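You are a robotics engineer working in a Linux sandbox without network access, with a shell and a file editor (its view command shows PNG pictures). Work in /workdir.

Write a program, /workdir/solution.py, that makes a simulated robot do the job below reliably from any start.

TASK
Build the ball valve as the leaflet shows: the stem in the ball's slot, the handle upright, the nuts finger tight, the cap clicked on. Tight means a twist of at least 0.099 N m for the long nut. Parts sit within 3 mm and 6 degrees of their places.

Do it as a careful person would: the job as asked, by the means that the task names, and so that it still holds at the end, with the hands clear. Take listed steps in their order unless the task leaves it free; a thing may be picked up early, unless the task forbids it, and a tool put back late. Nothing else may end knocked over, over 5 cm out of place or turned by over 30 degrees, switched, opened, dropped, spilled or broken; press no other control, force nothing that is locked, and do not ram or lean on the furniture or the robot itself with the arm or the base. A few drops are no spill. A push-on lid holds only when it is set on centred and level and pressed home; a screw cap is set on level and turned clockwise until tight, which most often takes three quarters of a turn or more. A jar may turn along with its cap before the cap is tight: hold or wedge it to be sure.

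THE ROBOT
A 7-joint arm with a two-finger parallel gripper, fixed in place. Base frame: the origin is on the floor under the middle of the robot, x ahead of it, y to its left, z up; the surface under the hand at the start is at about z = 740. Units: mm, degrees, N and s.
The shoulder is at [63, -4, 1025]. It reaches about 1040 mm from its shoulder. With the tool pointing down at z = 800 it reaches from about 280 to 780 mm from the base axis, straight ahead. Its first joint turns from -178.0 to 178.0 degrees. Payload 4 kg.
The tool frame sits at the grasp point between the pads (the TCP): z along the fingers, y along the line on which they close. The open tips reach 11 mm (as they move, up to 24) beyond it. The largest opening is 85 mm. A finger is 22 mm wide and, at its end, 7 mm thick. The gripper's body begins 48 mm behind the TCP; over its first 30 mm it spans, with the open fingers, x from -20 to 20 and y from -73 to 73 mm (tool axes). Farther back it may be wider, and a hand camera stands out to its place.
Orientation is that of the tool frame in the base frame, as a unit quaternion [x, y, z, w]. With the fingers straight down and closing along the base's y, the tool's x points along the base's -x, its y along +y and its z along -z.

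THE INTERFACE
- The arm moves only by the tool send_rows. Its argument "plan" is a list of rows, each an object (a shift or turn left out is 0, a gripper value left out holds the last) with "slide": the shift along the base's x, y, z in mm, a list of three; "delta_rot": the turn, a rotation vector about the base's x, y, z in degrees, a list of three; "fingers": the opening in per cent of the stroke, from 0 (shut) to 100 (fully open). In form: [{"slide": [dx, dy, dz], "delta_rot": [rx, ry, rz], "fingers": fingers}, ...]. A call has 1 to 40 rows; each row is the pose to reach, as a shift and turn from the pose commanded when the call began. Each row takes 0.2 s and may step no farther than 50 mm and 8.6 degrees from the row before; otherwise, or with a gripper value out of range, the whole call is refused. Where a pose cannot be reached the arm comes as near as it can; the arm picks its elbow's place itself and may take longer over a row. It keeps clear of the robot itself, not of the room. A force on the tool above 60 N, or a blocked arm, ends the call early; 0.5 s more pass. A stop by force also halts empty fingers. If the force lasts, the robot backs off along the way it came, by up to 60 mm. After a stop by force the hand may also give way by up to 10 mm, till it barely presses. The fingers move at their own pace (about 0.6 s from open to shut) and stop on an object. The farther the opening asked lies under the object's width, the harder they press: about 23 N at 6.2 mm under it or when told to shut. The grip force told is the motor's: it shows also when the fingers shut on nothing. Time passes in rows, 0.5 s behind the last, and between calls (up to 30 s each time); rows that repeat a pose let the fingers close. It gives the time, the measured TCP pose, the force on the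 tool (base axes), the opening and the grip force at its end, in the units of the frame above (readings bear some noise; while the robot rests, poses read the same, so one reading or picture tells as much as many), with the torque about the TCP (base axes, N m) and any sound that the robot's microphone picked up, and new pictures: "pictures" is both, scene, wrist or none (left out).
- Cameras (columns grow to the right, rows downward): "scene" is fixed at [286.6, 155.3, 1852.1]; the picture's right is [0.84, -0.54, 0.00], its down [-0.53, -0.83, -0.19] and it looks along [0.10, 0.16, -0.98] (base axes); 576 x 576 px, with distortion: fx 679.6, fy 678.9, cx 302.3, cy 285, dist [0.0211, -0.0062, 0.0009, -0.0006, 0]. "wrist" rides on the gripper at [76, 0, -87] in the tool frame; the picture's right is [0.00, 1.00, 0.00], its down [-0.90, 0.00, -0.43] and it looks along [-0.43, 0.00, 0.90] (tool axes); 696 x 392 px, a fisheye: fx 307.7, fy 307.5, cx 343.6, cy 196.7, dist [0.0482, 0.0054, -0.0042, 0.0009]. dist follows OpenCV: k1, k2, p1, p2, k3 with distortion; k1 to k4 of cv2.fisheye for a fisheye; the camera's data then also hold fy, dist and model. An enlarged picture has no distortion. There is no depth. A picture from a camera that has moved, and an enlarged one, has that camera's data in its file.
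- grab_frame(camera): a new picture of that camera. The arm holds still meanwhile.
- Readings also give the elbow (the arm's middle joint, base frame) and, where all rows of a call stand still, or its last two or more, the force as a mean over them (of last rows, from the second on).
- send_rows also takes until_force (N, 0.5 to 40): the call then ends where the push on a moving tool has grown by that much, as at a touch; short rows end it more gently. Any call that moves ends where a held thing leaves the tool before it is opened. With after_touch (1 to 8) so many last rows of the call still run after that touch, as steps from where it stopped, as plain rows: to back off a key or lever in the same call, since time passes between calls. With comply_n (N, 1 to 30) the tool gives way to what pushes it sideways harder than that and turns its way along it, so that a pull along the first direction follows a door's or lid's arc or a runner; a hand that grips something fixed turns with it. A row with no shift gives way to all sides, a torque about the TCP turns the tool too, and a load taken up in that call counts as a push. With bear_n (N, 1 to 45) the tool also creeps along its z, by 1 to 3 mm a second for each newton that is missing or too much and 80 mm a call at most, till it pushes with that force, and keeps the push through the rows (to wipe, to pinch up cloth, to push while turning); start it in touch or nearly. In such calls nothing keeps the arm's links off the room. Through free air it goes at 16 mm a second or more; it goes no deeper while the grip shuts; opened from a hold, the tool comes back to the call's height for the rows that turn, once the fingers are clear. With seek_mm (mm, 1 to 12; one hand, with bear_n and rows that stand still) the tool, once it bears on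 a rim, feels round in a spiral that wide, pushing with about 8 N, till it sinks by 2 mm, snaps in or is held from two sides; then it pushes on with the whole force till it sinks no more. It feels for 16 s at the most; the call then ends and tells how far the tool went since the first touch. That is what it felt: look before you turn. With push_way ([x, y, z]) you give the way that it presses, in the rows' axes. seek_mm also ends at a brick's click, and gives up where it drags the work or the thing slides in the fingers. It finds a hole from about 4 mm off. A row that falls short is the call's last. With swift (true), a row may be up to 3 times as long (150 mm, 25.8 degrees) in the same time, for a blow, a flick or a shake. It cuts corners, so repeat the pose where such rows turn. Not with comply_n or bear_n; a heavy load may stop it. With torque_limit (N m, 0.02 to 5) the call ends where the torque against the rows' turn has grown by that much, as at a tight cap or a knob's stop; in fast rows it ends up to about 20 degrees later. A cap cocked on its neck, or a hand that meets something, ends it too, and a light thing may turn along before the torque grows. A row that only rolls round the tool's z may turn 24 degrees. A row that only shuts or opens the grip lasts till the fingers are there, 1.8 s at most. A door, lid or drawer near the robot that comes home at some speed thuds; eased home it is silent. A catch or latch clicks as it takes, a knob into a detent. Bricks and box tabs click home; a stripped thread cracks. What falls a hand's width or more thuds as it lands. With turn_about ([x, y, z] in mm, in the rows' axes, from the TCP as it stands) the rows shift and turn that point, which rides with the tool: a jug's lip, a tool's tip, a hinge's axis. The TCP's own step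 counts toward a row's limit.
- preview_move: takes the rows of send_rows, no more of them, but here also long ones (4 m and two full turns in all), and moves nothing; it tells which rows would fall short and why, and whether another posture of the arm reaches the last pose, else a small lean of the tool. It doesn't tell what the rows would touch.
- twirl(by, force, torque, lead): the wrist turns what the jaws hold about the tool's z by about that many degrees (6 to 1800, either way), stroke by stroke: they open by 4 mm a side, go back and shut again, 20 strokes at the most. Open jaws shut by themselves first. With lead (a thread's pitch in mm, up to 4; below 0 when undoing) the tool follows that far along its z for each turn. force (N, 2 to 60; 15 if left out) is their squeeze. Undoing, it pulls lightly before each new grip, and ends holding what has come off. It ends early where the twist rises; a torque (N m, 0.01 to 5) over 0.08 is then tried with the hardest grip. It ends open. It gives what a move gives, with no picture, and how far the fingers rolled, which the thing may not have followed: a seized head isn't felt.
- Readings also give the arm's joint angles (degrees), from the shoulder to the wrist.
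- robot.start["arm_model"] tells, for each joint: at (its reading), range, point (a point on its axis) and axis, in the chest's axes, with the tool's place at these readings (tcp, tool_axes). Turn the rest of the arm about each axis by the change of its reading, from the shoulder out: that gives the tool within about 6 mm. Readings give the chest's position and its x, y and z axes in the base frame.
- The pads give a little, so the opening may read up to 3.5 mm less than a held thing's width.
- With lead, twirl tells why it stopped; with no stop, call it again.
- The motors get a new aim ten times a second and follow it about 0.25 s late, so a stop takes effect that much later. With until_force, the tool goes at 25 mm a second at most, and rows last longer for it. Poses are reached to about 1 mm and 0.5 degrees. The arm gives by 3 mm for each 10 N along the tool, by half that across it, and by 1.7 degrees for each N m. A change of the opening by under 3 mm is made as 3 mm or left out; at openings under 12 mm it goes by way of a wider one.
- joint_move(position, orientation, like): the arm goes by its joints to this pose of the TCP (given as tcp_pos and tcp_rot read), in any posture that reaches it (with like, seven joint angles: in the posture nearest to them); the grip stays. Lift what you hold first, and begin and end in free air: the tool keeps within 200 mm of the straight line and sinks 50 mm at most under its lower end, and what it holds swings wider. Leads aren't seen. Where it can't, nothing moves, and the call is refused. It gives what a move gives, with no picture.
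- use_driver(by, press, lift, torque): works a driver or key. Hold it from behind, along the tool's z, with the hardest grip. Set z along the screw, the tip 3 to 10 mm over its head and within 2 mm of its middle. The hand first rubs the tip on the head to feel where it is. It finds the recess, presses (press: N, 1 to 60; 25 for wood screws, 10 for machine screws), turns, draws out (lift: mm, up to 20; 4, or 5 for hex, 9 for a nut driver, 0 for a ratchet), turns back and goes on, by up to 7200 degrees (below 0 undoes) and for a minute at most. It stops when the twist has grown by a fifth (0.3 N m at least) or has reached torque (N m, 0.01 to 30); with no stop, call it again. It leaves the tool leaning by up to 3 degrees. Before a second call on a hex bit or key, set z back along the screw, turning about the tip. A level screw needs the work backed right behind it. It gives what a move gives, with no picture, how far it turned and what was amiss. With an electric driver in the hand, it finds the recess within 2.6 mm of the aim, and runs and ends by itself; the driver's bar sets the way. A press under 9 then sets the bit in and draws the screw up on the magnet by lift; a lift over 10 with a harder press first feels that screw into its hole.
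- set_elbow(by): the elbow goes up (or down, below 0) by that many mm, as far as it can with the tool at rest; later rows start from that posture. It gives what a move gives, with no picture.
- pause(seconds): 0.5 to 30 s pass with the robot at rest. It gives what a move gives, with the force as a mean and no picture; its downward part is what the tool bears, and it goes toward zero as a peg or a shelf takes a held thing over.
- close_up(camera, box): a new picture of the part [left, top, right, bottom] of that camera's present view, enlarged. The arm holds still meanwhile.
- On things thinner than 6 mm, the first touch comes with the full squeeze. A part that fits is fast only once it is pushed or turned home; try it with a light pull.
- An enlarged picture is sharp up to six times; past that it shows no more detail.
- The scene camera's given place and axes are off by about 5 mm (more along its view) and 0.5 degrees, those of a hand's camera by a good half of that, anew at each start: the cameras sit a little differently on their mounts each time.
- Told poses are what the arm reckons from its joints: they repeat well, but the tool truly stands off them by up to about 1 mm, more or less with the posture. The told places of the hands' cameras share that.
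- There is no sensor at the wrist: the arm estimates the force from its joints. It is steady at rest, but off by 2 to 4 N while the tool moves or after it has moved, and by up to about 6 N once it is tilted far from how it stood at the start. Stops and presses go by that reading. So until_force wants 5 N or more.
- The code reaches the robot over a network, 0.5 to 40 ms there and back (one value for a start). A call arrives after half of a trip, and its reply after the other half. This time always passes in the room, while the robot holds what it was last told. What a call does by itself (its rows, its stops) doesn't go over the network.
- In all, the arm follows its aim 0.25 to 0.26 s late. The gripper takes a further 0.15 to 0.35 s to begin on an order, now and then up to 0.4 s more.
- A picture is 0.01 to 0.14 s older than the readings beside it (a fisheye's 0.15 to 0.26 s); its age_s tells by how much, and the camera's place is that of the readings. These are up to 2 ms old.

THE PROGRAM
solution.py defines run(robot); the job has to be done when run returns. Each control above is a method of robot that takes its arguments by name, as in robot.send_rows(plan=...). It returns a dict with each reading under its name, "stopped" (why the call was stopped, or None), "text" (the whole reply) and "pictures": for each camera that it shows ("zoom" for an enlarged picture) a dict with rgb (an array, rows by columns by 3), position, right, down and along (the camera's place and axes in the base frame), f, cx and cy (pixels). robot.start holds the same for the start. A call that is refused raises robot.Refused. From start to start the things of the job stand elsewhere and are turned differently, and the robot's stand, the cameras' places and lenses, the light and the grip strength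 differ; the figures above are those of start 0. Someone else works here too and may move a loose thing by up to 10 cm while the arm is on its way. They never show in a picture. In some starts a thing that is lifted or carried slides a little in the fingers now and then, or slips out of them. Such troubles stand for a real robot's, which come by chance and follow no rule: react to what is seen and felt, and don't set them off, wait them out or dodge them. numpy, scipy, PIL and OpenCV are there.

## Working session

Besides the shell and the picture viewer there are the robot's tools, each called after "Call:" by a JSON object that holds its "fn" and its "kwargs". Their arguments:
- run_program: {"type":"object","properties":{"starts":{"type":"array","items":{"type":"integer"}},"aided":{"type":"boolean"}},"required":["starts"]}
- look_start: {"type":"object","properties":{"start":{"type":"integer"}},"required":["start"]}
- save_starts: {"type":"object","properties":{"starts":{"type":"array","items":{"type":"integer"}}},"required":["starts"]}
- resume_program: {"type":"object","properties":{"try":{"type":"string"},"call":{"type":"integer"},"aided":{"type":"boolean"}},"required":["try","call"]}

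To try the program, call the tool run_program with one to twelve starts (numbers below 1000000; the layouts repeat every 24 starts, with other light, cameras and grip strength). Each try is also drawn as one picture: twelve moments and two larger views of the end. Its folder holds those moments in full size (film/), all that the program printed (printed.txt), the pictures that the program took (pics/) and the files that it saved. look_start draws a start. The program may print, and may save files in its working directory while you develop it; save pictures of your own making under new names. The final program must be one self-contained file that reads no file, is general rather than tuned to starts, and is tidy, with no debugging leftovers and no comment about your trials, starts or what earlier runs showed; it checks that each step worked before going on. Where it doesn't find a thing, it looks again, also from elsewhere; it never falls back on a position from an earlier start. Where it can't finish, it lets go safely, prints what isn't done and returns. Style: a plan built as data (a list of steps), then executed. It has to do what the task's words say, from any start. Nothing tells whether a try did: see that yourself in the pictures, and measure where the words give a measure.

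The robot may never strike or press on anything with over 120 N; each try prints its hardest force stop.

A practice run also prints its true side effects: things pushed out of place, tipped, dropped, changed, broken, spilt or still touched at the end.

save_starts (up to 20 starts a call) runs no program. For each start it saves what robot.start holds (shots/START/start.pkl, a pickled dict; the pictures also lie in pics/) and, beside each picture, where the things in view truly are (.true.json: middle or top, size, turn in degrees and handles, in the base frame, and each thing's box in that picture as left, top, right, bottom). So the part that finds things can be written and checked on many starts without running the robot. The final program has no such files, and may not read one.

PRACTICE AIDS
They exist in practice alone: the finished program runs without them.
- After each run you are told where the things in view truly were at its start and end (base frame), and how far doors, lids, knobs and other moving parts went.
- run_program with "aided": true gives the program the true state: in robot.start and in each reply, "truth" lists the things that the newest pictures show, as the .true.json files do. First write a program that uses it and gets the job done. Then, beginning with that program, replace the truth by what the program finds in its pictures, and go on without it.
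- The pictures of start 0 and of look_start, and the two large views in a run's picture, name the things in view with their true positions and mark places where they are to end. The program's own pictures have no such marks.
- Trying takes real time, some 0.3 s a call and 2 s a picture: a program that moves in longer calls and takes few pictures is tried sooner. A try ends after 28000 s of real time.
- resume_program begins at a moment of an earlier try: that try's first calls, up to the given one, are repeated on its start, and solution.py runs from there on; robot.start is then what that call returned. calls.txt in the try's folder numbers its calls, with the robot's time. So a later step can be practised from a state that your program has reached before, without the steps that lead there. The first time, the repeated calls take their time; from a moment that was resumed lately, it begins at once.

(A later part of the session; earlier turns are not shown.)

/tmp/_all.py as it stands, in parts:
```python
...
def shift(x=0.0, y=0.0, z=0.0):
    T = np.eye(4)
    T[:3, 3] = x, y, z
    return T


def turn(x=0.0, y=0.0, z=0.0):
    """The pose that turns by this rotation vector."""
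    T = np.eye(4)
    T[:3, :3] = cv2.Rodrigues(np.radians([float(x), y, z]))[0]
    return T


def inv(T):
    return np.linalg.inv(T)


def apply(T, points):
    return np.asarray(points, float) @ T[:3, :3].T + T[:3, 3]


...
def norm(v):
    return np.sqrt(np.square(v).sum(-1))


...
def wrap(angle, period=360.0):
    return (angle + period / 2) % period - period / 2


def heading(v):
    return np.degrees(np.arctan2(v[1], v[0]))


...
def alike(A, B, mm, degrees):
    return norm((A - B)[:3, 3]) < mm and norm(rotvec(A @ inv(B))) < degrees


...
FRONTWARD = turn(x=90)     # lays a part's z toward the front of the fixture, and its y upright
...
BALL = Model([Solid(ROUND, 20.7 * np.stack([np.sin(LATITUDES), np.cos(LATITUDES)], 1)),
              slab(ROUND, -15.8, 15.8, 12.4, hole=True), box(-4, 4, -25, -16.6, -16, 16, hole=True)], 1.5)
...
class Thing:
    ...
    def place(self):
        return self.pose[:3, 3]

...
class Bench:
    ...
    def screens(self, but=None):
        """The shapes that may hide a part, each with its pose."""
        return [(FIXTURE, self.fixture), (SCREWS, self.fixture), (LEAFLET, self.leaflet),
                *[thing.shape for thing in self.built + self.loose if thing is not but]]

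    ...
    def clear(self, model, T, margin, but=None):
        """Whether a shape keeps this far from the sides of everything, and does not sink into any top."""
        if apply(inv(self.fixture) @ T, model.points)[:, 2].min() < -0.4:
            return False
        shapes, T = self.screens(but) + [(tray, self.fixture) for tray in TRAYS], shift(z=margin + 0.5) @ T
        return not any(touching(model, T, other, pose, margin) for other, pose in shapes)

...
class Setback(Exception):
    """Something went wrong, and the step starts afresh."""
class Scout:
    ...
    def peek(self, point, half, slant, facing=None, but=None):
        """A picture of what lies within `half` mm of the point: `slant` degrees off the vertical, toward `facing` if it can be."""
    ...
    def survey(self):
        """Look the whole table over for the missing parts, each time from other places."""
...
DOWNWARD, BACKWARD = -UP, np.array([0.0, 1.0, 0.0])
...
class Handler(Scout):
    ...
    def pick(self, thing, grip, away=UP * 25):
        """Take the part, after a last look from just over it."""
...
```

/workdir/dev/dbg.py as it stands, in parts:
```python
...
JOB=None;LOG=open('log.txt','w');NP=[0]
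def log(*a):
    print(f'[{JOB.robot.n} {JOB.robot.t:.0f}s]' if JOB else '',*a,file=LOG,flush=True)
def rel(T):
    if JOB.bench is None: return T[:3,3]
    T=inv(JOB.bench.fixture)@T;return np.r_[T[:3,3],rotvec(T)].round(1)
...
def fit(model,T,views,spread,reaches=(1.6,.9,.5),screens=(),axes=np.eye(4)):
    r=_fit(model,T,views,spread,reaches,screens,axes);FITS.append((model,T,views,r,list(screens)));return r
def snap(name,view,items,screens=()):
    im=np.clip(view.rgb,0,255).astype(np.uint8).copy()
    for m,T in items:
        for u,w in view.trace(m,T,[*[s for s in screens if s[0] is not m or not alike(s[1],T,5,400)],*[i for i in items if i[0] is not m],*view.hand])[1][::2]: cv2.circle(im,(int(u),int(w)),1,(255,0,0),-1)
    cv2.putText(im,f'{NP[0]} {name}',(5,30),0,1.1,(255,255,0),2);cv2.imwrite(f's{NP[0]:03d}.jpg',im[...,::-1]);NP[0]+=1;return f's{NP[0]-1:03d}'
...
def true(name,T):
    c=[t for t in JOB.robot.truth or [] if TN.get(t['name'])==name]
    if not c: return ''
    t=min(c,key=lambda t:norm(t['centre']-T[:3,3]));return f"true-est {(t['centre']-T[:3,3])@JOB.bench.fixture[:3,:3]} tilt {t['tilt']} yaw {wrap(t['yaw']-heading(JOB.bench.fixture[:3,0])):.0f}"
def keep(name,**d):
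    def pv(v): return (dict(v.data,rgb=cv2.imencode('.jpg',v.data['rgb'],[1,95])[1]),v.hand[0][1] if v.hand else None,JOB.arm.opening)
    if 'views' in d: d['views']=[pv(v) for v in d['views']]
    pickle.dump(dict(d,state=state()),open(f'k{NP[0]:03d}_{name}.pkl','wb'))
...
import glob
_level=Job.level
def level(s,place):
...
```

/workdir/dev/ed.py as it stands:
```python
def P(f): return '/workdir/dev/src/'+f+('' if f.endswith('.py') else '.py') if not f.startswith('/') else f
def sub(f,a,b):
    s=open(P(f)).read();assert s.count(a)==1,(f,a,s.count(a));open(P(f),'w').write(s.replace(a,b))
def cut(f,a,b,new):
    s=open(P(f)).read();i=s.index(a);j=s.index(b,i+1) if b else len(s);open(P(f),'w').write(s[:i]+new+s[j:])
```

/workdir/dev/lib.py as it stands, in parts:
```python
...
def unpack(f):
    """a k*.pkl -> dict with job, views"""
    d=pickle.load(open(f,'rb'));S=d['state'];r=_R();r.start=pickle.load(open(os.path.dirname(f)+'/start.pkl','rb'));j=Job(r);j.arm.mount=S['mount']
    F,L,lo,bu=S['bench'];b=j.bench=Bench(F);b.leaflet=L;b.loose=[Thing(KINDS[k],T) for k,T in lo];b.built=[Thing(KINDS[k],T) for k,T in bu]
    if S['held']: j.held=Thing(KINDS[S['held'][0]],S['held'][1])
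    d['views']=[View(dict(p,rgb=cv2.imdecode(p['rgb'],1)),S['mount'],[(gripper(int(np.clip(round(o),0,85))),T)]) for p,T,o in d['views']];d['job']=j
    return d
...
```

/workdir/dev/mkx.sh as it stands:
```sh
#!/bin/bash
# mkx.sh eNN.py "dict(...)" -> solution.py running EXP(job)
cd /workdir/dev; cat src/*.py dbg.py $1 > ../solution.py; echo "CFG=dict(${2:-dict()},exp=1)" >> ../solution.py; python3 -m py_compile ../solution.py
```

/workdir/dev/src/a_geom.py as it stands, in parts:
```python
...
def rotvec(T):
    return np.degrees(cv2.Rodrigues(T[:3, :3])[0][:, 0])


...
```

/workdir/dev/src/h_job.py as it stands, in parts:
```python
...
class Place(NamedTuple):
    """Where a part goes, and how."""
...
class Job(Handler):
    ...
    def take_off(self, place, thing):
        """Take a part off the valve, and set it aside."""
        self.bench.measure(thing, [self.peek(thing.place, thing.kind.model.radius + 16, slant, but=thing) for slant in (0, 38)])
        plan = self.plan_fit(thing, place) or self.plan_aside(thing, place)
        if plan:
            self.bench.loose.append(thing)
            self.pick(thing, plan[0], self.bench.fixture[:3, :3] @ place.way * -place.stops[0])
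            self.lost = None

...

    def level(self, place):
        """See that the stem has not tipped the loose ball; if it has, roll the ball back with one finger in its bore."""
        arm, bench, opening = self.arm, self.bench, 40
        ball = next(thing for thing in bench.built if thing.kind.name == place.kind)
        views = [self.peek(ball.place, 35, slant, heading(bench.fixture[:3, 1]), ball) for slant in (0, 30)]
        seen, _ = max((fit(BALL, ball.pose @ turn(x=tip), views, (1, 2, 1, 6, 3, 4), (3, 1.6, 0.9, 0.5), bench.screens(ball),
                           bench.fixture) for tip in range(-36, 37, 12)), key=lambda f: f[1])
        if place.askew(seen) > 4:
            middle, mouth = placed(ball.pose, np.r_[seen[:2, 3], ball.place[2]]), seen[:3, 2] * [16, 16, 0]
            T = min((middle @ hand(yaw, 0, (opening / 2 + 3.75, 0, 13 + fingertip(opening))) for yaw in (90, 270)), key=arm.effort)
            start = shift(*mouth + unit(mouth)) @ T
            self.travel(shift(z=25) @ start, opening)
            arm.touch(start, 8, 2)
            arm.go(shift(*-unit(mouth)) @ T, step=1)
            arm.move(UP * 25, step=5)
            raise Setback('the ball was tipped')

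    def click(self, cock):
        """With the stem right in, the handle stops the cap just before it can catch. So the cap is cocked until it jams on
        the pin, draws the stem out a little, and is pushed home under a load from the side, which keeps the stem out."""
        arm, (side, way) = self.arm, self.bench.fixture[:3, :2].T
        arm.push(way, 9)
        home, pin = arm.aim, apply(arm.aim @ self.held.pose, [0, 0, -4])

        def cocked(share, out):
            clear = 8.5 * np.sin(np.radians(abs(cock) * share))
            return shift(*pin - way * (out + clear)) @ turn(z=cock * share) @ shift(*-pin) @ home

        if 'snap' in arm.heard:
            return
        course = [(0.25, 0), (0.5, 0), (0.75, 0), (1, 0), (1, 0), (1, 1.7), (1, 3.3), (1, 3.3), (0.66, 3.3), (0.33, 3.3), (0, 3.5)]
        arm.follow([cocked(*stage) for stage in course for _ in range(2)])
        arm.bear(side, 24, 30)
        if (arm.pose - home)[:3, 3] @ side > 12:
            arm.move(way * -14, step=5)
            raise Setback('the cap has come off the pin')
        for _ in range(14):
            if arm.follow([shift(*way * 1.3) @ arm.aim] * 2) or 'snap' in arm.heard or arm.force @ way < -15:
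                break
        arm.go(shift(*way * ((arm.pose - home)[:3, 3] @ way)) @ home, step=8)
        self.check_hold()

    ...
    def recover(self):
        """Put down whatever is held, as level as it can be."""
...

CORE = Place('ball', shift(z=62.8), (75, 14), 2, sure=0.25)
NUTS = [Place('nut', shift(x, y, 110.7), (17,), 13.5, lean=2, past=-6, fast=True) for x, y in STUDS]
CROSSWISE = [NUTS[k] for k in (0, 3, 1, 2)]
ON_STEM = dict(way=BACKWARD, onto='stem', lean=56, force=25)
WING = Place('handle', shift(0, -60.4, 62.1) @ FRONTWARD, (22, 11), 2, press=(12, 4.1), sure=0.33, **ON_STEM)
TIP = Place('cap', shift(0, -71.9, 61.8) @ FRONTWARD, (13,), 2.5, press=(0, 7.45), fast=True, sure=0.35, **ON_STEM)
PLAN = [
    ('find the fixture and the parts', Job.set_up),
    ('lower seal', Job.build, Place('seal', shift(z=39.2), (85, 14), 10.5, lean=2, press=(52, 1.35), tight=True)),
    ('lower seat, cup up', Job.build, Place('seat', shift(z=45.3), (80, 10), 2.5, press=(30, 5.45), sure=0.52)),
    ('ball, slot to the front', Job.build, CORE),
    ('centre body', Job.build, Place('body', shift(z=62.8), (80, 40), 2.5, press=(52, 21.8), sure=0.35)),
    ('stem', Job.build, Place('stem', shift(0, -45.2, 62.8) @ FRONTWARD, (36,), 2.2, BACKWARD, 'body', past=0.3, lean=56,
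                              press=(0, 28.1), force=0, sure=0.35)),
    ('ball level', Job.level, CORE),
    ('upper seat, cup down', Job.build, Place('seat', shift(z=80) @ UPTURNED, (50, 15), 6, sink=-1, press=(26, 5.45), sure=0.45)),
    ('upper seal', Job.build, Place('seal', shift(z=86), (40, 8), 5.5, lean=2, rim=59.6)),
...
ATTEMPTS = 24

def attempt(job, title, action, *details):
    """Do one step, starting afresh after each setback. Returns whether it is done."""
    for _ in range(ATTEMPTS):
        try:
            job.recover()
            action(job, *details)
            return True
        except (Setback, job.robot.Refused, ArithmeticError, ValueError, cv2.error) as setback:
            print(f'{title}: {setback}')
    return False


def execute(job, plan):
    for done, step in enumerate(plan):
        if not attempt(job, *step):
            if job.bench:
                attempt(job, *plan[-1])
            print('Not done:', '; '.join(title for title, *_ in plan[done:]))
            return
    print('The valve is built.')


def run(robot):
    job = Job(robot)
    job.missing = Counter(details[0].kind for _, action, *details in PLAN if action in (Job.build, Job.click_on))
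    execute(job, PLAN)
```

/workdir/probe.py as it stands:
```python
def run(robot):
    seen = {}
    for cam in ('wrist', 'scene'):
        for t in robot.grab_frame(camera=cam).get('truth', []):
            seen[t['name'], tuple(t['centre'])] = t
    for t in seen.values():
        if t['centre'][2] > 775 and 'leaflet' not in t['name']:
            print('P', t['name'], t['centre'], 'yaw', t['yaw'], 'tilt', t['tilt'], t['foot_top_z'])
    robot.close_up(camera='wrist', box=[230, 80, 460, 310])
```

```bash
cd /workdir; cat dev/src/*.py > solution.py; d=$(ls -d runs/* | tail -1); echo $d; cut -c1-220 $d/log.txt | sed 's/\[0\.[0-9, .]*\] \[[-0-9, ]*\]//' | grep -v SETBACK | head -70
```

```text
runs/066_start124
[265 457s]  level [-0.2  1.8 64.6 19.9  0.1  0.3]  true-est [ 0.39 -0.23 -0.77] tilt 23 yaw -1 s000 s001
[277 483s]  level [-0.   0.5 63.7 22.5 -0.4 -0.2]  true-est [0.21 1.02 0.11] tilt 18 yaw -0 s002 s003
[289 509s]  level [ 0.   0.5 64.7 17.4  0.3 -0.1]  true-est [ 0.85  0.3  -0.82] tilt 22 yaw 3 s004 s005
[301 534s]  level [-0.1 -0.4 64.2 22.  -2.3 -1.7]  true-est [ 0.31  1.96 -0.32] tilt 20 yaw 3 s006 s007
[304 540s]  inspect stem False [0.75] coat [0.05 0.75] [ 0.1 -4.1 -0.1  2.4  0.9  0.4] true-est [ 0.03 -2.77 -0.97] tilt 93 yaw -0 s008
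[310 555s]   push from [  0.6 -81.7  81. ] [(4.5, 4), (5.0, 13), (5.2, 22)]
[312 557s] PRESSED 25
[325 588s]  level [ 0.   1.7 64.7 14.7 -2.4 -0.7]  true-est [ 0.16 -0.22 -0.82] tilt 19 yaw -1 s009 s010
[337 615s]  level [-0.1  0.2 64.4 18.6 -1.2 -0.4]  true-est [ 0.26  1.32 -0.52] tilt 20 yaw 1 s011 s012
[349 641s]  level [-0.2  0.1 64.3 19.8 -0.   0.1]  true-est [ 1.11  2.15 -0.5 ] tilt 16 yaw 1 s013 s014
[361 666s]  level [ 0.   0.9 64.5 16.1  0.6  0.3]  true-est [ 0.87  1.36 -0.62] tilt 15 yaw 1 s015 s016
[364 671s]  inspect stem False [0.73] coat [0.04 0.79] [ 0.1 -2.5 -0.1  0.5 -0.7 -0.2] true-est [ 0.04 -1.36 -0.97] tilt 91 yaw -1 s017
[371 687s]   push from [  0.8 -82.1  80.8] [(4.7, 4), (5.2, 13), (5.4, 22), (5.7, 24)]
[373 689s] PRESSED 25
[386 721s]  level [-0.1  1.5 64.9 18.7 -0.  -0. ]  true-est [ 0.31 -0.01 -1.02] tilt 21 yaw -0 s018 s019
[398 746s]  level [-0.3  0.6 64.2 21.3 -0.6 -0.4]  true-est [ 0.46  0.89 -0.41] tilt 18 yaw 1 s020 s021
[410 772s]  level [-0.2  0.5 64.5 17.8 -0.9 -0.2]  true-est [ 1.08  1.7  -0.62] tilt 15 yaw 1 s022 s023
[422 799s]  level [-0.2  0.9 64.5 15.3  0.5  0.6]  true-est [ 1.11  1.33 -1.71] tilt 14 yaw 1 s024 s025
[425 804s]  inspect stem True [0.75] coat [0.03 0.78] [ 0.1 -1.9 -0.1  0.6 -0.8 -0.2] true-est [ 0.04  0.06 -0.97] tilt 90 yaw -1 s026
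[432 820s]   push from [  0.7 -81.4  80.4] [(4.2, 5), (4.5, 15), (4.8, 22), (4.9, 23)]
[434 822s] PRESSED 25
[447 852s]  level [-0.1  1.4 64.3 13.7  0.7  0.8]  true-est [ 0.96  0.87 -1.43] tilt 13 yaw 1 s027 s028
[459 878s]  level [ 0.3  1.  64.8 13.4  0.4 -0.3]  true-est [ 0.57  1.21 -1.99] tilt 13 yaw -0 s029 s030
[471 903s]  level [-0.   1.  64.7 13.4  0.2 -0.1]  true-est [ 0.93  1.23 -1.85] tilt 13 yaw 2 s031 s032
[483 928s]  level [-0.2  0.9 64.6 13.   0.3  1. ]  true-est [ 1.13  1.37 -1.77] tilt 3 yaw -0 s033 s034
[486 933s]  inspect stem True [0.73] coat [0.03 0.81] [ 0.  -2.2 -0.1  0.5  0.2 -0.4] true-est [ 0.04 -1.36 -0.97] tilt 91 yaw -1 s035
[493 949s]   push from [  0.2 -81.7  80.6] [(4.5, 4), (4.9, 13), (5.2, 22), (5.3, 23)]
[495 951s] PRESSED 25
[508 982s]  level [-0.1  1.2 65.  15.3 -1.1 -0. ]  true-est [ 1.01  1.06 -1.14] tilt 16 yaw -0 s036 s037
[520 1007s]  level [-0.2  0.9 64.4 16.3  0.2 -0. ]  true-est [ 1.07 -0.12 -0.55] tilt 20 yaw -0 s038 s039
[532 1033s]  level [ 0.1 -0.2 64.8 20.1 -1.3 -0.8]  true-est [ 0.08  1.69 -0.92] tilt 18 yaw -0 s040 s041
[544 1058s]  level [-0.1  0.5 64.6 18.2 -1.  -0.2]  true-est [ 1.    0.32 -0.77] tilt 20 yaw 1 s042 s043
[547 1063s]  inspect stem False [0.73] coat [0.04 0.73] [ 0.3 -2.8 -0.1  2.4 -0.7  0.6] true-est [ 0.04 -1.36 -0.97] tilt 93 yaw -0 s044
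```

```bash
cd /workdir/dev; cat > /tmp/e.py <<'E'
from ed import *
cut('h_job',"    def level(self, place):","    def click(self, cock):",'''    def check_ball(self, place, rework=None):
        """See that the stem has not tipped or turned the loose ball. If it has, returns the steps that put this right."""
        bench, goal = self.bench, self.bench.fixture @ place.goal
        ball = next(thing for thing in bench.built if thing.kind.name == place.kind)
        views = [self.peek(ball.place, 35, slant, heading(goal[:3, 1]), ball) for slant in (0, 30)]
        seen, _ = max((fit(BALL, goal @ turn(x=tip), views, (1, 2, 1, 6, 3, 4), (3, 1.6, 0.9, 0.5), bench.screens(ball), goal)
                       for tip in range(-36, 37, 12)), key=lambda f: f[1])
        if alike(seen, goal, 6, 6):
            return None
        if not rework:
            raise Setback('the ball sits askew')
        print('The ball sits askew, and is put in anew.')
        ball.pose = seen
        return rework

    def remove(self, place):
        """Take the part that was built in last off again."""
        bench, goal = self.bench, self.bench.fixture @ place.goal
        if bench.built[-1].kind.name == place.kind:
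            bench.loose.append(bench.built.pop())
            self.missing[place.kind] += 1
        thing = next((thing for thing in bench.loose if thing.kind.name == place.kind and alike(thing.pose, goal, 8, 45)), None)
        if thing:
            self.take_off(place, thing)
            if not self.held:
                raise Setback(f'the {place.kind} cannot be taken off')

''')
sub('h_job',"""            self.bench.loose.append(thing)
            self.pick(thing, plan[0]""","""            self.bench.loose += [thing] * (thing not in self.bench.loose)
            self.pick(thing, plan[0]""")
sub('h_job',"CORE = Place('ball', shift(z=62.8), (75, 14), 2, sure=0.25)\n","""CORE = Place('ball', shift(z=62.8), (75, 14), 2, sure=0.25)
INNER = [
    ('ball, slot to the front', Job.build, CORE),
    ('centre body', Job.build, Place('body', shift(z=62.8), (80, 40), 2.5, press=(52, 21.8), sure=0.35)),
    ('stem', Job.build, Place('stem', shift(0, -45.2, 62.8) @ FRONTWARD, (36,), 2.2, BACKWARD, 'body', past=0.3, lean=56,
                              press=(0, 28.1), force=0, sure=0.35)),
]
REWORK = [*[(f'{place.kind} off again', Job.remove, place) for *_, place in INNER[::-1]], *INNER, ('ball straight', Job.check_ball, CORE)]
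""")
cut('h_job',"    ('ball, slot to the front', Job.build, CORE),\n    ('centre body', Job.build, Place('body', shift(z=62.8), (80, 40), 2.5, press=(52, 21.8), sure=0.35)),\n    ('stem', Job.build, Place('stem', shift(0, -45.2, 62.8) @ FRONTWARD, (36,), 2.2, BACKWARD, 'body', past=0.3, lean=56,\n                              press=(0, 28.1), force=0, sure=0.35)),\n    ('ball level'","    ('upper seat, cup down'","    *INNER,\n    ('ball straight', Job.check_ball, CORE, REWORK),\n")
cut('h_job',"def attempt(job","def run(robot)",'''def attempt(job, title, action, *details):
    """Do one step, starting afresh after each setback. Returns the further steps that it calls for, or None if it is not done."""
    for _ in range(ATTEMPTS):
        try:
            job.recover()
            return action(job, *details) or []
        except (Setback, job.robot.Refused, ArithmeticError, ValueError, cv2.error) as setback:
            print(f'{title}: {setback}')
    return None


def execute(job, plan):
    while plan:
        further = attempt(job, *plan[0])
        if further is None:
            if job.bench:
                attempt(job, *plan[-1])
            print('Not done:', '; '.join(title for title, *_ in plan))
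            return
        plan = further + plan[1:]
    print('The valve is built.')


''')
cut('/workdir/dev/dbg.py',"_level=Job.level",None,'''_level=Job.check_ball
def level(s,place,*a):
    FITS.clear()
    try: return _level(s,place,*a)
    finally:
        if FITS:
            x=max(FITS,key=lambda x:x[3][1]);T=x[3][0];keep('level',views=VIEWS[-2:],truth=JOB.robot.truth)
            log(' level',rel(T),[round(x[3][1],2) for x in FITS],[round(rel(x[3][0])[3]) for x in FITS],true('ball',T),*[snap('level',v,[(BALL,T)],s.bench.screens()) for v in x[2]])
PLAN[6]=(PLAN[6][0],level,*PLAN[6][2:]);REWORK[-1]=(REWORK[-1][0],level,CORE)
''')
E
PYTHONPATH=.:$PYTHONPATH python3 /tmp/e.py; sed -n '/^CORE/,$p' src/h_job.py; awk 'length>140' src/*.py
cat > e25.py <<'E'

def EXP(job):
    job.survey()
    execute(job,PLAN[6:8])
    job.robot.grab_frame(camera='scene')
    for x in job.robot.truth or []:
        p=apply(inv(job.bench.fixture),x['centre'])
        if norm(p[:2])<90 and p[2]>30: log('  FINAL',x['name'],p.round(1),'yaw',round(wrap(x['yaw']-heading(job.bench.fixture[:3,0]))),'tilt',x['tilt'],x['foot_top_z'])
E
./mkx.sh e25.py "{'from':57,'step':6}"
```

```text
CORE = Place('ball', shift(z=62.8), (75, 14), 2, sure=0.25)
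INNER = [
    ('ball, slot to the front', Job.build, CORE),
    ('centre body', Job.build, Place('body', shift(z=62.8), (80, 40), 2.5, press=(52, 21.8), sure=0.35)),
    ('stem', Job.build, Place('stem', shift(0, -45.2, 62.8) @ FRONTWARD, (36,), 2.2, BACKWARD, 'body', past=0.3, lean=56,
                              press=(0, 28.1), force=0, sure=0.35)),
]
REWORK = [*[(f'{place.kind} off again', Job.remove, place) for *_, place in INNER[::-1]], *INNER, ('ball straight', Job.check_ball, CORE)]
NUTS = [Place('nut', shift(x, y, 110.7), (17,), 13.5, lean=2, past=-6, fast=True) for x, y in STUDS]
CROSSWISE = [NUTS[k] for k in (0, 3, 1, 2)]
ON_STEM = dict(way=BACKWARD, onto='stem', lean=56, force=25)
WING = Place('handle', shift(0, -60.4, 62.1) @ FRONTWARD, (22, 11), 2, press=(12, 4.1), sure=0.33, **ON_STEM)
TIP = Place('cap', shift(0, -71.9, 61.8) @ FRONTWARD, (13,), 2.5, press=(0, 7.45), fast=True, sure=0.35, **ON_STEM)
PLAN = [
    ('find the fixture and the parts', Job.set_up),
    ('lower seal', Job.build, Place('seal', shift(z=39.2), (85, 14), 10.5, lean=2, press=(52, 1.35), tight=True)),
    ('lower seat, cup up', Job.build, Place('seat', shift(z=45.3), (80, 10), 2.5, press=(30, 5.45), sure=0.52)),
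    *INNER,
    ('ball straight', Job.check_ball, CORE, REWORK),
    ('upper seat, cup down', Job.build, Place('seat', shift(z=80) @ UPTURNED, (50, 15), 6, sink=-1, press=(26, 5.45), sure=0.45)),
    ('upper seal', Job.build, Place('seal', shift(z=86), (40, 8), 5.5, lean=2, rim=59.6)),
    ('upper end', Job.build, Place('end', shift(z=96.3), (45, 28), 5.5, press=(52, 0.4), tight=True, sure=0.33)),
    *[(f'washer {k + 1}', Job.build, Place('washer', shift(x, y, 97.7), (22,), 8, press=(10, 1), sure=0.52))
      for k, (x, y) in enumerate(STUDS)],
    *[(f'nut {k + 1}', Job.build, nut) for k, nut in enumerate(CROSSWISE)],
    *[(f'nut {k + 1} to {torque} N m', Job.tighten, nut, torque) for torque in (0.12, 0.16) for k, nut in enumerate(CROSSWISE)],
    ('gland ring', Job.build, Place('ring', shift(0, -51.1, 62.4) @ FRONTWARD, (33, 21), 2, press=(14, 5.07), **ON_STEM)),
    ('handle', Job.build, WING),
    ('cap, clicked on', Job.click_on, TIP),
    ('handle upright', Job.straighten, WING, TIP),
    ('take the hand away', Job.withdraw),
]
ATTEMPTS = 24


def attempt(job, title, action, *details):
    """Do one step, starting afresh after each setback. Returns the further steps that it calls for, or None if it is not done."""
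    for _ in range(ATTEMPTS):
        try:
            job.recover()
            return action(job, *details) or []
        except (Setback, job.robot.Refused, ArithmeticError, ValueError, cv2.error) as setback:
            print(f'{title}: {setback}')
    return None


def execute(job, plan):
    while plan:
        further = attempt(job, *plan[0])
        if further is None:
            if job.bench:
                attempt(job, *plan[-1])
            print('Not done:', '; '.join(title for title, *_ in plan))
            return
        plan = further + plan[1:]
    print('The valve is built.')


def run(robot):
    job = Job(robot)
    job.missing = Counter(details[0].kind for _, action, *details in PLAN if action in (Job.build, Job.click_on))
    execute(job, PLAN)
```

Call:
{"fn": "resume_program", "kwargs": {"try": "057_start124", "call": 253, "aided": true}}

```text
start 124: the program ran to its end; ended at 821 s after 234 calls; force stops 0; side effects: none; picture: runs/067_start124/film.png
truly, at the start (base frame, mm): body seal middle [248.0, 639.0, 755.0], turned -49.0 degrees; body seal middle [191.0, 692.0, 755.0], turned -45.0 degrees; ball seat middle [221.0, 300.0, 746.0], turned -59.0 degrees; ball seat middle [193.0, 568.0, 745.0], turned -73.0 degrees; slotted ball middle [251.0, 409.0, 756.0], turned 147.0 degrees; centre body middle [348.0, 588.0, 763.0], turned 28.0 degrees; upper valve end middle [132.0, 464.0, 755.0], turned -89.0 degrees; stud washer middle [466.0, 368.0, 747.0], turned -26.0 degrees; stud washer middle [502.0, 332.0, 747.0], turned -53.0 degrees; stud washer middle [559.0, 332.0, 755.0], turned -45.0 degrees; stud washer middle [595.0, 296.0, 755.0], turned -48.0 degrees; valve stem middle [366.0, 285.0, 752.0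], turned -45.0 degrees; gland ring middle [406.0, 252.0, 757.0], turned -45.0 degrees; wing handle middle [443.0, 215.0, 781.0], turned -45.0 degrees; long nut middle [668.0, 256.0, 746.0], turned 31.0 degrees; long nut middle [542.0, 289.0, 752.0], turned 160.0 degrees
truly, at the end (base frame, mm): body seal middle [329.0, 471.0, 780.0], turned -22.0 degrees; body seal middle [191.0, 692.0, 755.0], turned -45.0 degrees; ball seat middle [329.0, 470.0, 820.0], turned -116.0 degrees; slotted ball middle [329.0, 471.0, 803.0], turned -45.0 degrees; centre body middle [326.0, 468.0, 804.0], turned -45.0 degrees; upper valve end middle [132.0, 464.0, 755.0], turned -89.0 degrees; stud washer middle [466.0, 368.0, 747.0], turned -26.0 degrees; stud washer middle [502.0, 332.0, 747.0], turned -53.0 degrees; stud washer middle [559.0, 332.0, 755.0], turned -45.0 degrees; stud washer middle [595.0, 296.0, 755.0], turned -48.0 degrees; valve stem middle [298.0, 439.0, 802.0], turned -45.0 degrees; gland ring middle [406.0, 252.0, 757.0], turned -45.0 degrees; wing handle middle [443.0, 215.0, 781.0], turned -45.0 degrees; long nut middle [668.0, 256.0, 746.0], turned 31.0 degrees; long nut middle [542.0, 289.0, 752.0], turned 160.0 degrees; long nut middle [493.0, 492.0, 746.0], turned -153.0 degrees
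The ball sits askew, and is put in anew.
The valve is built.
```

```bash
cd /workdir; cat dev/src/*.py > solution.py; d=$(ls -d runs/* | tail -1); echo $d; cut -c1-200 $d/log.txt | grep -v "spot\|guarded\|line_up" | head -70
```

```text
runs/067_start124
[277 462s] survey 56cpu end[-135, -144] seat[-165, -26] seal[-254, 61] handle[260, -102] ring[209, -102] washer[221, 23] washer[170, 24] washer[311, 66] washer[260, 63] nut[101, 130] nut[356, -172] nu
[284 504s]  level [-0.2  2.  64.4 19.9 -0.2  0.3] [0.38, 0.38, 0.37, 0.49, 0.49, 0.64, 0.41] [-44, -33, -4, 6, 10, 20, 30] true-est [ 0.35  0.93 -0.52] tilt 20 yaw -0 s000 s001
[291 513s]  measure stem 0.47 [ -0.3 -44.5  62.1  90.   -0.1  -0.2] fits [0.66, 0.65, 0.64, 0.57, 0.59, 0.63, 0.53, 0.62, 0.62] true-est [ 0.31  0.77 -0.28] tilt 90 yaw -0 1cpu s002
[291 513s]  plan_fit w12 s2.5 o19 pick yaw -0 tilt 0 roll 163 -> [ -0.  -45.2  62.8] yaw 0 tilt -0 roll 163 0cpu
[302 527s]  pick g23.7 0.78 moved [-0.  0.  0.  0.  0.  0.] op 11.8 carry [-0.77  0.   -2.37] s003
[312 545s]  measure body 0.6 [-0.1  0.1 62.9  0.   0.1 -0.2] fits [0.62, 0.62, 0.21, 0.23, 0.62, 0.22, 0.11, 0.58, 0.56, 0.59, 0.62] true-est [ 0.26 -2.85  0.94] tilt 0 yaw -0 3cpu s004
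[312 545s]  plan_fit w59.6 s2 o69.6 pick yaw 180 tilt 0 roll -15 -> [-0.   0.  62.8] yaw -180 tilt 0 roll -15 0cpu
[323 561s]  pick g26.1 0.66 moved [ 0.1  0.2 -0.  -0.  -0.   0. ] op 58.9 carry [ 0.36  0.   -1.22] s005
[334 580s]  measure ball 0.42 [ 0.1  1.5 63.9 19.4 -0.9  1.3] fits [0.62, 0.66, 0.66] true-est [ 0.08  1.48 -0.06] tilt 20 yaw -0 0cpu s006
[334 580s]  plan_fit None 0cpu
[334 580s]  plan_aside w41.4 s6 o51.4 pick yaw -179 tilt 0 roll -14 -> [-325.  -200.    16.1] yaw -135 tilt 19 roll -9 0cpu
[345 593s]  pick g25.6 0.68 moved [0.1 0.5 0.  0.  0.  0. ] op 41.0 carry [ 0.2   0.   -0.95] s007
[356 616s]  measure ball 0.29 [-326.2 -200.7   15.8    0.     0.1   46.4] fits [0.55, 0.54, 0.55, 0.5] true-est [0.44 0.96 0.33] tilt 0 yaw 43 0cpu s009
[359 622s]  slot 0.69 [-325.9 -201.    15.8    0.     0.1   44.3] seen from 15 true-est [0.17 1.32 0.33] tilt 0 yaw 43 s010
[359 622s]  plan_fit w41.4 s6 o51.4 pick yaw -136 tilt 0 roll -11 -> [-0.   0.  62.8] yaw -180 tilt 0 roll -15 0cpu
[371 640s]  pick g26.0 0.5 moved [-0.1  0.3  0.   0.   0.   0. ] op 41.0 carry [ 0.18  0.   -0.05] s011
[386 666s]  slot 0.52 [ 0.  -0.  62.1  0.7  0.5 -0.4] seen from 0 true-est [0.17 0.14 0.75] tilt 0 yaw -0 s014
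[386 666s]  inspect ball True [0.69] coat [1.   0.61] [ 0.  -0.  -0.7  0.7  0.5 -0.4] true-est [0.18 0.11 0.04] tilt 0 yaw -0 s015
[393 678s]  measure body 0.64 [-251.1 -100.4   24.8    0.     0.1   14.9] fits [0.66, 0.66, 0.66, 0.2, 0.66, 0.24, 0.12, 0.62, 0.62, 0.62, 0.66] true-est [ 2.   -3.41  1.29] tilt 0 yaw 15 2cpu s017
[393 678s]  plan_fit w59.6 s2 o69.6 pick yaw 15 tilt 0 roll 152 -> [-0.   0.  62.8] yaw 0 tilt -0 roll 165 0cpu
[404 692s]  pick g26.3 0.65 moved [ 0.3  0.3 -0.  -0.  -0.   0. ] op 58.9 carry [ 0.    0.   -0.56] s018
[418 718s]  inspect body True [0.61] coat [0.82 0.93] [ 0.   0.   0.8 -0.   0.2 -0.2] true-est [ 0.18 -2.72  2.04] tilt 0 yaw -0 s021
[424 730s]  measure stem 0.54 [  -0.2 -125.9    6.    84.8  -35.5  -35.6] fits [0.6, 0.6, 0.59, 0.52, 0.49, 0.55, 0.47, 0.54, 0.55] true-est [ 0.66  0.82 -0.21] tilt 90 yaw -45 1cpu s023
[424 730s]  plan_fit w12 s2.5 o22 pick yaw -46 tilt 0 roll 113 -> [ -0.  -45.2  62.8] yaw 0 tilt -0 roll 163 0cpu
[435 742s]  pick g26.3 0.66 moved [-0.1 -0.2  0.  -0.   0.   0. ] op 11.8 carry [ 0.01  0.   -2.4 ] s024
[447 766s]  inspect stem True [0.7] coat [0.39 0.92] [ 0.5  0.3 -0.2  1.2 -0.8  0.6] true-est [0.76 2.18 0.03] tilt 91 yaw 1 s026
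[454 779s]  level [ 0.4 -0.1 64.6 -2.8 -1.  -0.2] [0.46, 0.51, 0.57, 0.62, 0.56, 0.46, 0.44] [-38, -12, -4, -3, 2, 18, 46] true-est [-0.23  1.67 -1.75] tilt 0 yaw -0 s027 s028
[461 788s]  measure seat 0.78 [-165.1  -26.7    5.4 -166.4  -68.4    0.1] fits [0.78, 0.78, 0.54, 0.67, 0.78] true-est [ 0.37  1.15 -0.44] tilt 180 yaw -28 0cpu s030
[461 788s]  plan_fit w41.8 s-1 o51.8 pick yaw -25 tilt 0 roll 123 -> [-0.  0. 80.] yaw -70 tilt 0 roll 95 0cpu
[472 801s]  pick g25.1 0.87 moved [-0.2 -0.1  0.   0.   0.   0. ] op 41.4 carry [ 0.02  0.   -0.27] s031
[486 820s]  inspect seat True [0.55] coat [0.99 0.99] [ 0.  -0.  -0.1 -0.  -2.1 -0. ] true-est [ 0.91  0.81 -0.16] tilt 180 yaw -71 s034
[487 820s]   FINAL body seal [ 0.2  1.5 39.8] yaw 23 tilt 1 [778.0, 782.0]
[487 820s]   FINAL ball seat [ 0.9  0.8 45.8] yaw -9 tilt 0 [780.0, 791.0]
[487 820s]   FINAL ball seat [ 0.9  0.8 79.8] yaw -71 tilt 180 [815.0, 826.0]
[487 820s]   FINAL slotted ball [ 0.2  1.5 62.8] yaw 0 tilt 0 [787.0, 819.0]
[487 820s]   FINAL centre body [ 0.2 -2.7 63.8] yaw 0 tilt 1 [781.0, 828.0]
[487 820s]   FINAL valve stem [  0.8 -43.   61.8] yaw 0 tilt 91 [796.0, 809.0]
```

```bash
cd /workdir/dev; cat > /tmp/e.py <<'E'
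from ed import *
cut('h_job',"        views = [self.peek(ball.place, 35, slant, heading(goal[:3, 1]), ball)","        if not rework:",'''        for slants in ((0, 30), (15, 40)):
            views = [self.peek(ball.place, 35, slant, heading(goal[:3, 1]), ball) for slant in slants]
            seen, _ = max((fit(BALL, goal @ turn(x=tip), views, (1, 2, 1, 6, 3, 4), (3, 1.6, 0.9, 0.5), bench.screens(ball), goal)
                           for tip in range(-36, 37, 6)), key=lambda f: f[1])
            if alike(seen, goal, 6, 6):
                return None
''')
E
PYTHONPATH=.:$PYTHONPATH python3 /tmp/e.py; sed -n '/def check_ball/,/def remove/p' src/h_job.py; awk 'length>140' src/*.py; head -12 src/a_geom.py
cat > /tmp/v.py <<'E'
from lib import *
for f in sorted(glob.glob('/workdir/runs/06[2-7]_start124/k*_level.pkl'))[::3]:
    d=unpack(f);b=d['job'].bench;goal=b.fixture@CORE.goal;ball=next(t for t in b.built if t.kind.name=='ball')
    T,a=max((fit(BALL,goal@turn(x=tip),d['views'],(1,2,1,6,3,4),(3,1.6,.9,.5),b.screens(ball),goal) for tip in range(-36,37,6)),key=lambda f:f[1])
    print(f[14:40],(inv(goal)@T)[:3,3],rotvec(inv(goal)@T),round(a,2),alike(T,goal,6,6))
E
PYTHONPATH=.:$PYTHONPATH timeout 400 python3 /tmp/v.py | head -30
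cd ..; cat dev/src/*.py > solution.py; python3 -c "import solution; print('ok')"; rm -rf src_068; cp -r dev/src src_068
```

```text
    def check_ball(self, place, rework=None):
        """See that the stem has not tipped or turned the loose ball. If it has, returns the steps that put this right."""
        bench, goal = self.bench, self.bench.fixture @ place.goal
        ball = next(thing for thing in bench.built if thing.kind.name == place.kind)
        for slants in ((0, 30), (15, 40)):
            views = [self.peek(ball.place, 35, slant, heading(goal[:3, 1]), ball) for slant in slants]
            seen, _ = max((fit(BALL, goal @ turn(x=tip), views, (1, 2, 1, 6, 3, 4), (3, 1.6, 0.9, 0.5), bench.screens(ball), goal)
                           for tip in range(-36, 37, 6)), key=lambda f: f[1])
            if alike(seen, goal, 6, 6):
                return None
        if not rework:
            raise Setback('the ball sits askew')
        print('The ball sits askew, and is put in anew.')
        ball.pose = seen
        return rework

    def remove(self, place):
"""Builds the ball valve as its leaflet shows.

The parts are found by fitting their shapes to the hand camera's pictures. The steps are listed in PLAN; each one
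is checked, and is begun afresh after a setback."""
from collections import Counter, namedtuple
from functools import cached_property, lru_cache
from itertools import product
from typing import NamedTuple

import cv2
import numpy as np
from scipy.optimize import least_squares
062_start124/k000_level.pk [-0.02  1.74  1.63] [19.86 -0.13 -0.01] 0.65 False
062_start124/k006_level.pk [-0.14  1.25  1.79] [12.95  0.24  1.08] 0.7 False
063_start124/k003_level.pk [-0.69 -0.97  2.93] [-0.27 -0.54 -0.3 ] 0.65 True
063_start124/k011_level.pk [-0.26  0.88  1.53] [14.16 -0.4  -0.33] 0.65 False
063_start124/k018_level.pk [-0.24  1.31  1.6 ] [13.14  0.23  0.22] 0.67 False
063_start124/k024_level.pk [-0.3   1.23  1.58] [12.91 -0.02  0.84] 0.65 False
063_start124/k031_level.pk [-0.3   1.47  1.82] [13.    0.14  0.87] 0.63 False
065_start124/k000_level.pk [-0.21  1.8   1.41] [19.93 -0.02  0.6 ] 0.66 False
065_start124/k006_level.pk [-0.73  0.74  1.63] [7.35 2.98 0.23] 0.68 False
065_start124/k015_level.pk [-0.15  0.47  0.95] [ 0.11 -0.05  0.84] 0.66 True
066_start124/k002_level.pk [-0.03  0.41  1.06] [22.77 -0.47 -0.23] 0.63 False
066_start124/k009_level.pk [0.03 1.75 1.85] [14.73 -2.43 -0.68] 0.7 False
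066_start124/k015_level.pk [0.03 0.87 1.66] [15.96  0.64  0.21] 0.69 False
066_start124/k022_level.pk [-0.18  0.53  1.65] [17.84 -0.89 -0.21] 0.65 False
066_start124/k029_level.pk [0.33 1.01 2.04] [13.3   0.26  0.57] 0.74 False
066_start124/k036_level.pk [-0.11  1.17  2.18] [15.28 -1.07 -0.03] 0.71 False
066_start124/k042_level.pk [-0.1   0.49  1.81] [18.19 -1.04 -0.24] 0.69 False
ok
```

```bash
cd /workdir; cat dev/src/*.py | diff - solution.py && echo same; wc -l solution.py; ls runs | tail -5
```

```text
same
1907 solution.py
063_start124
064_start124
065_start124
066_start124
067_start124
```

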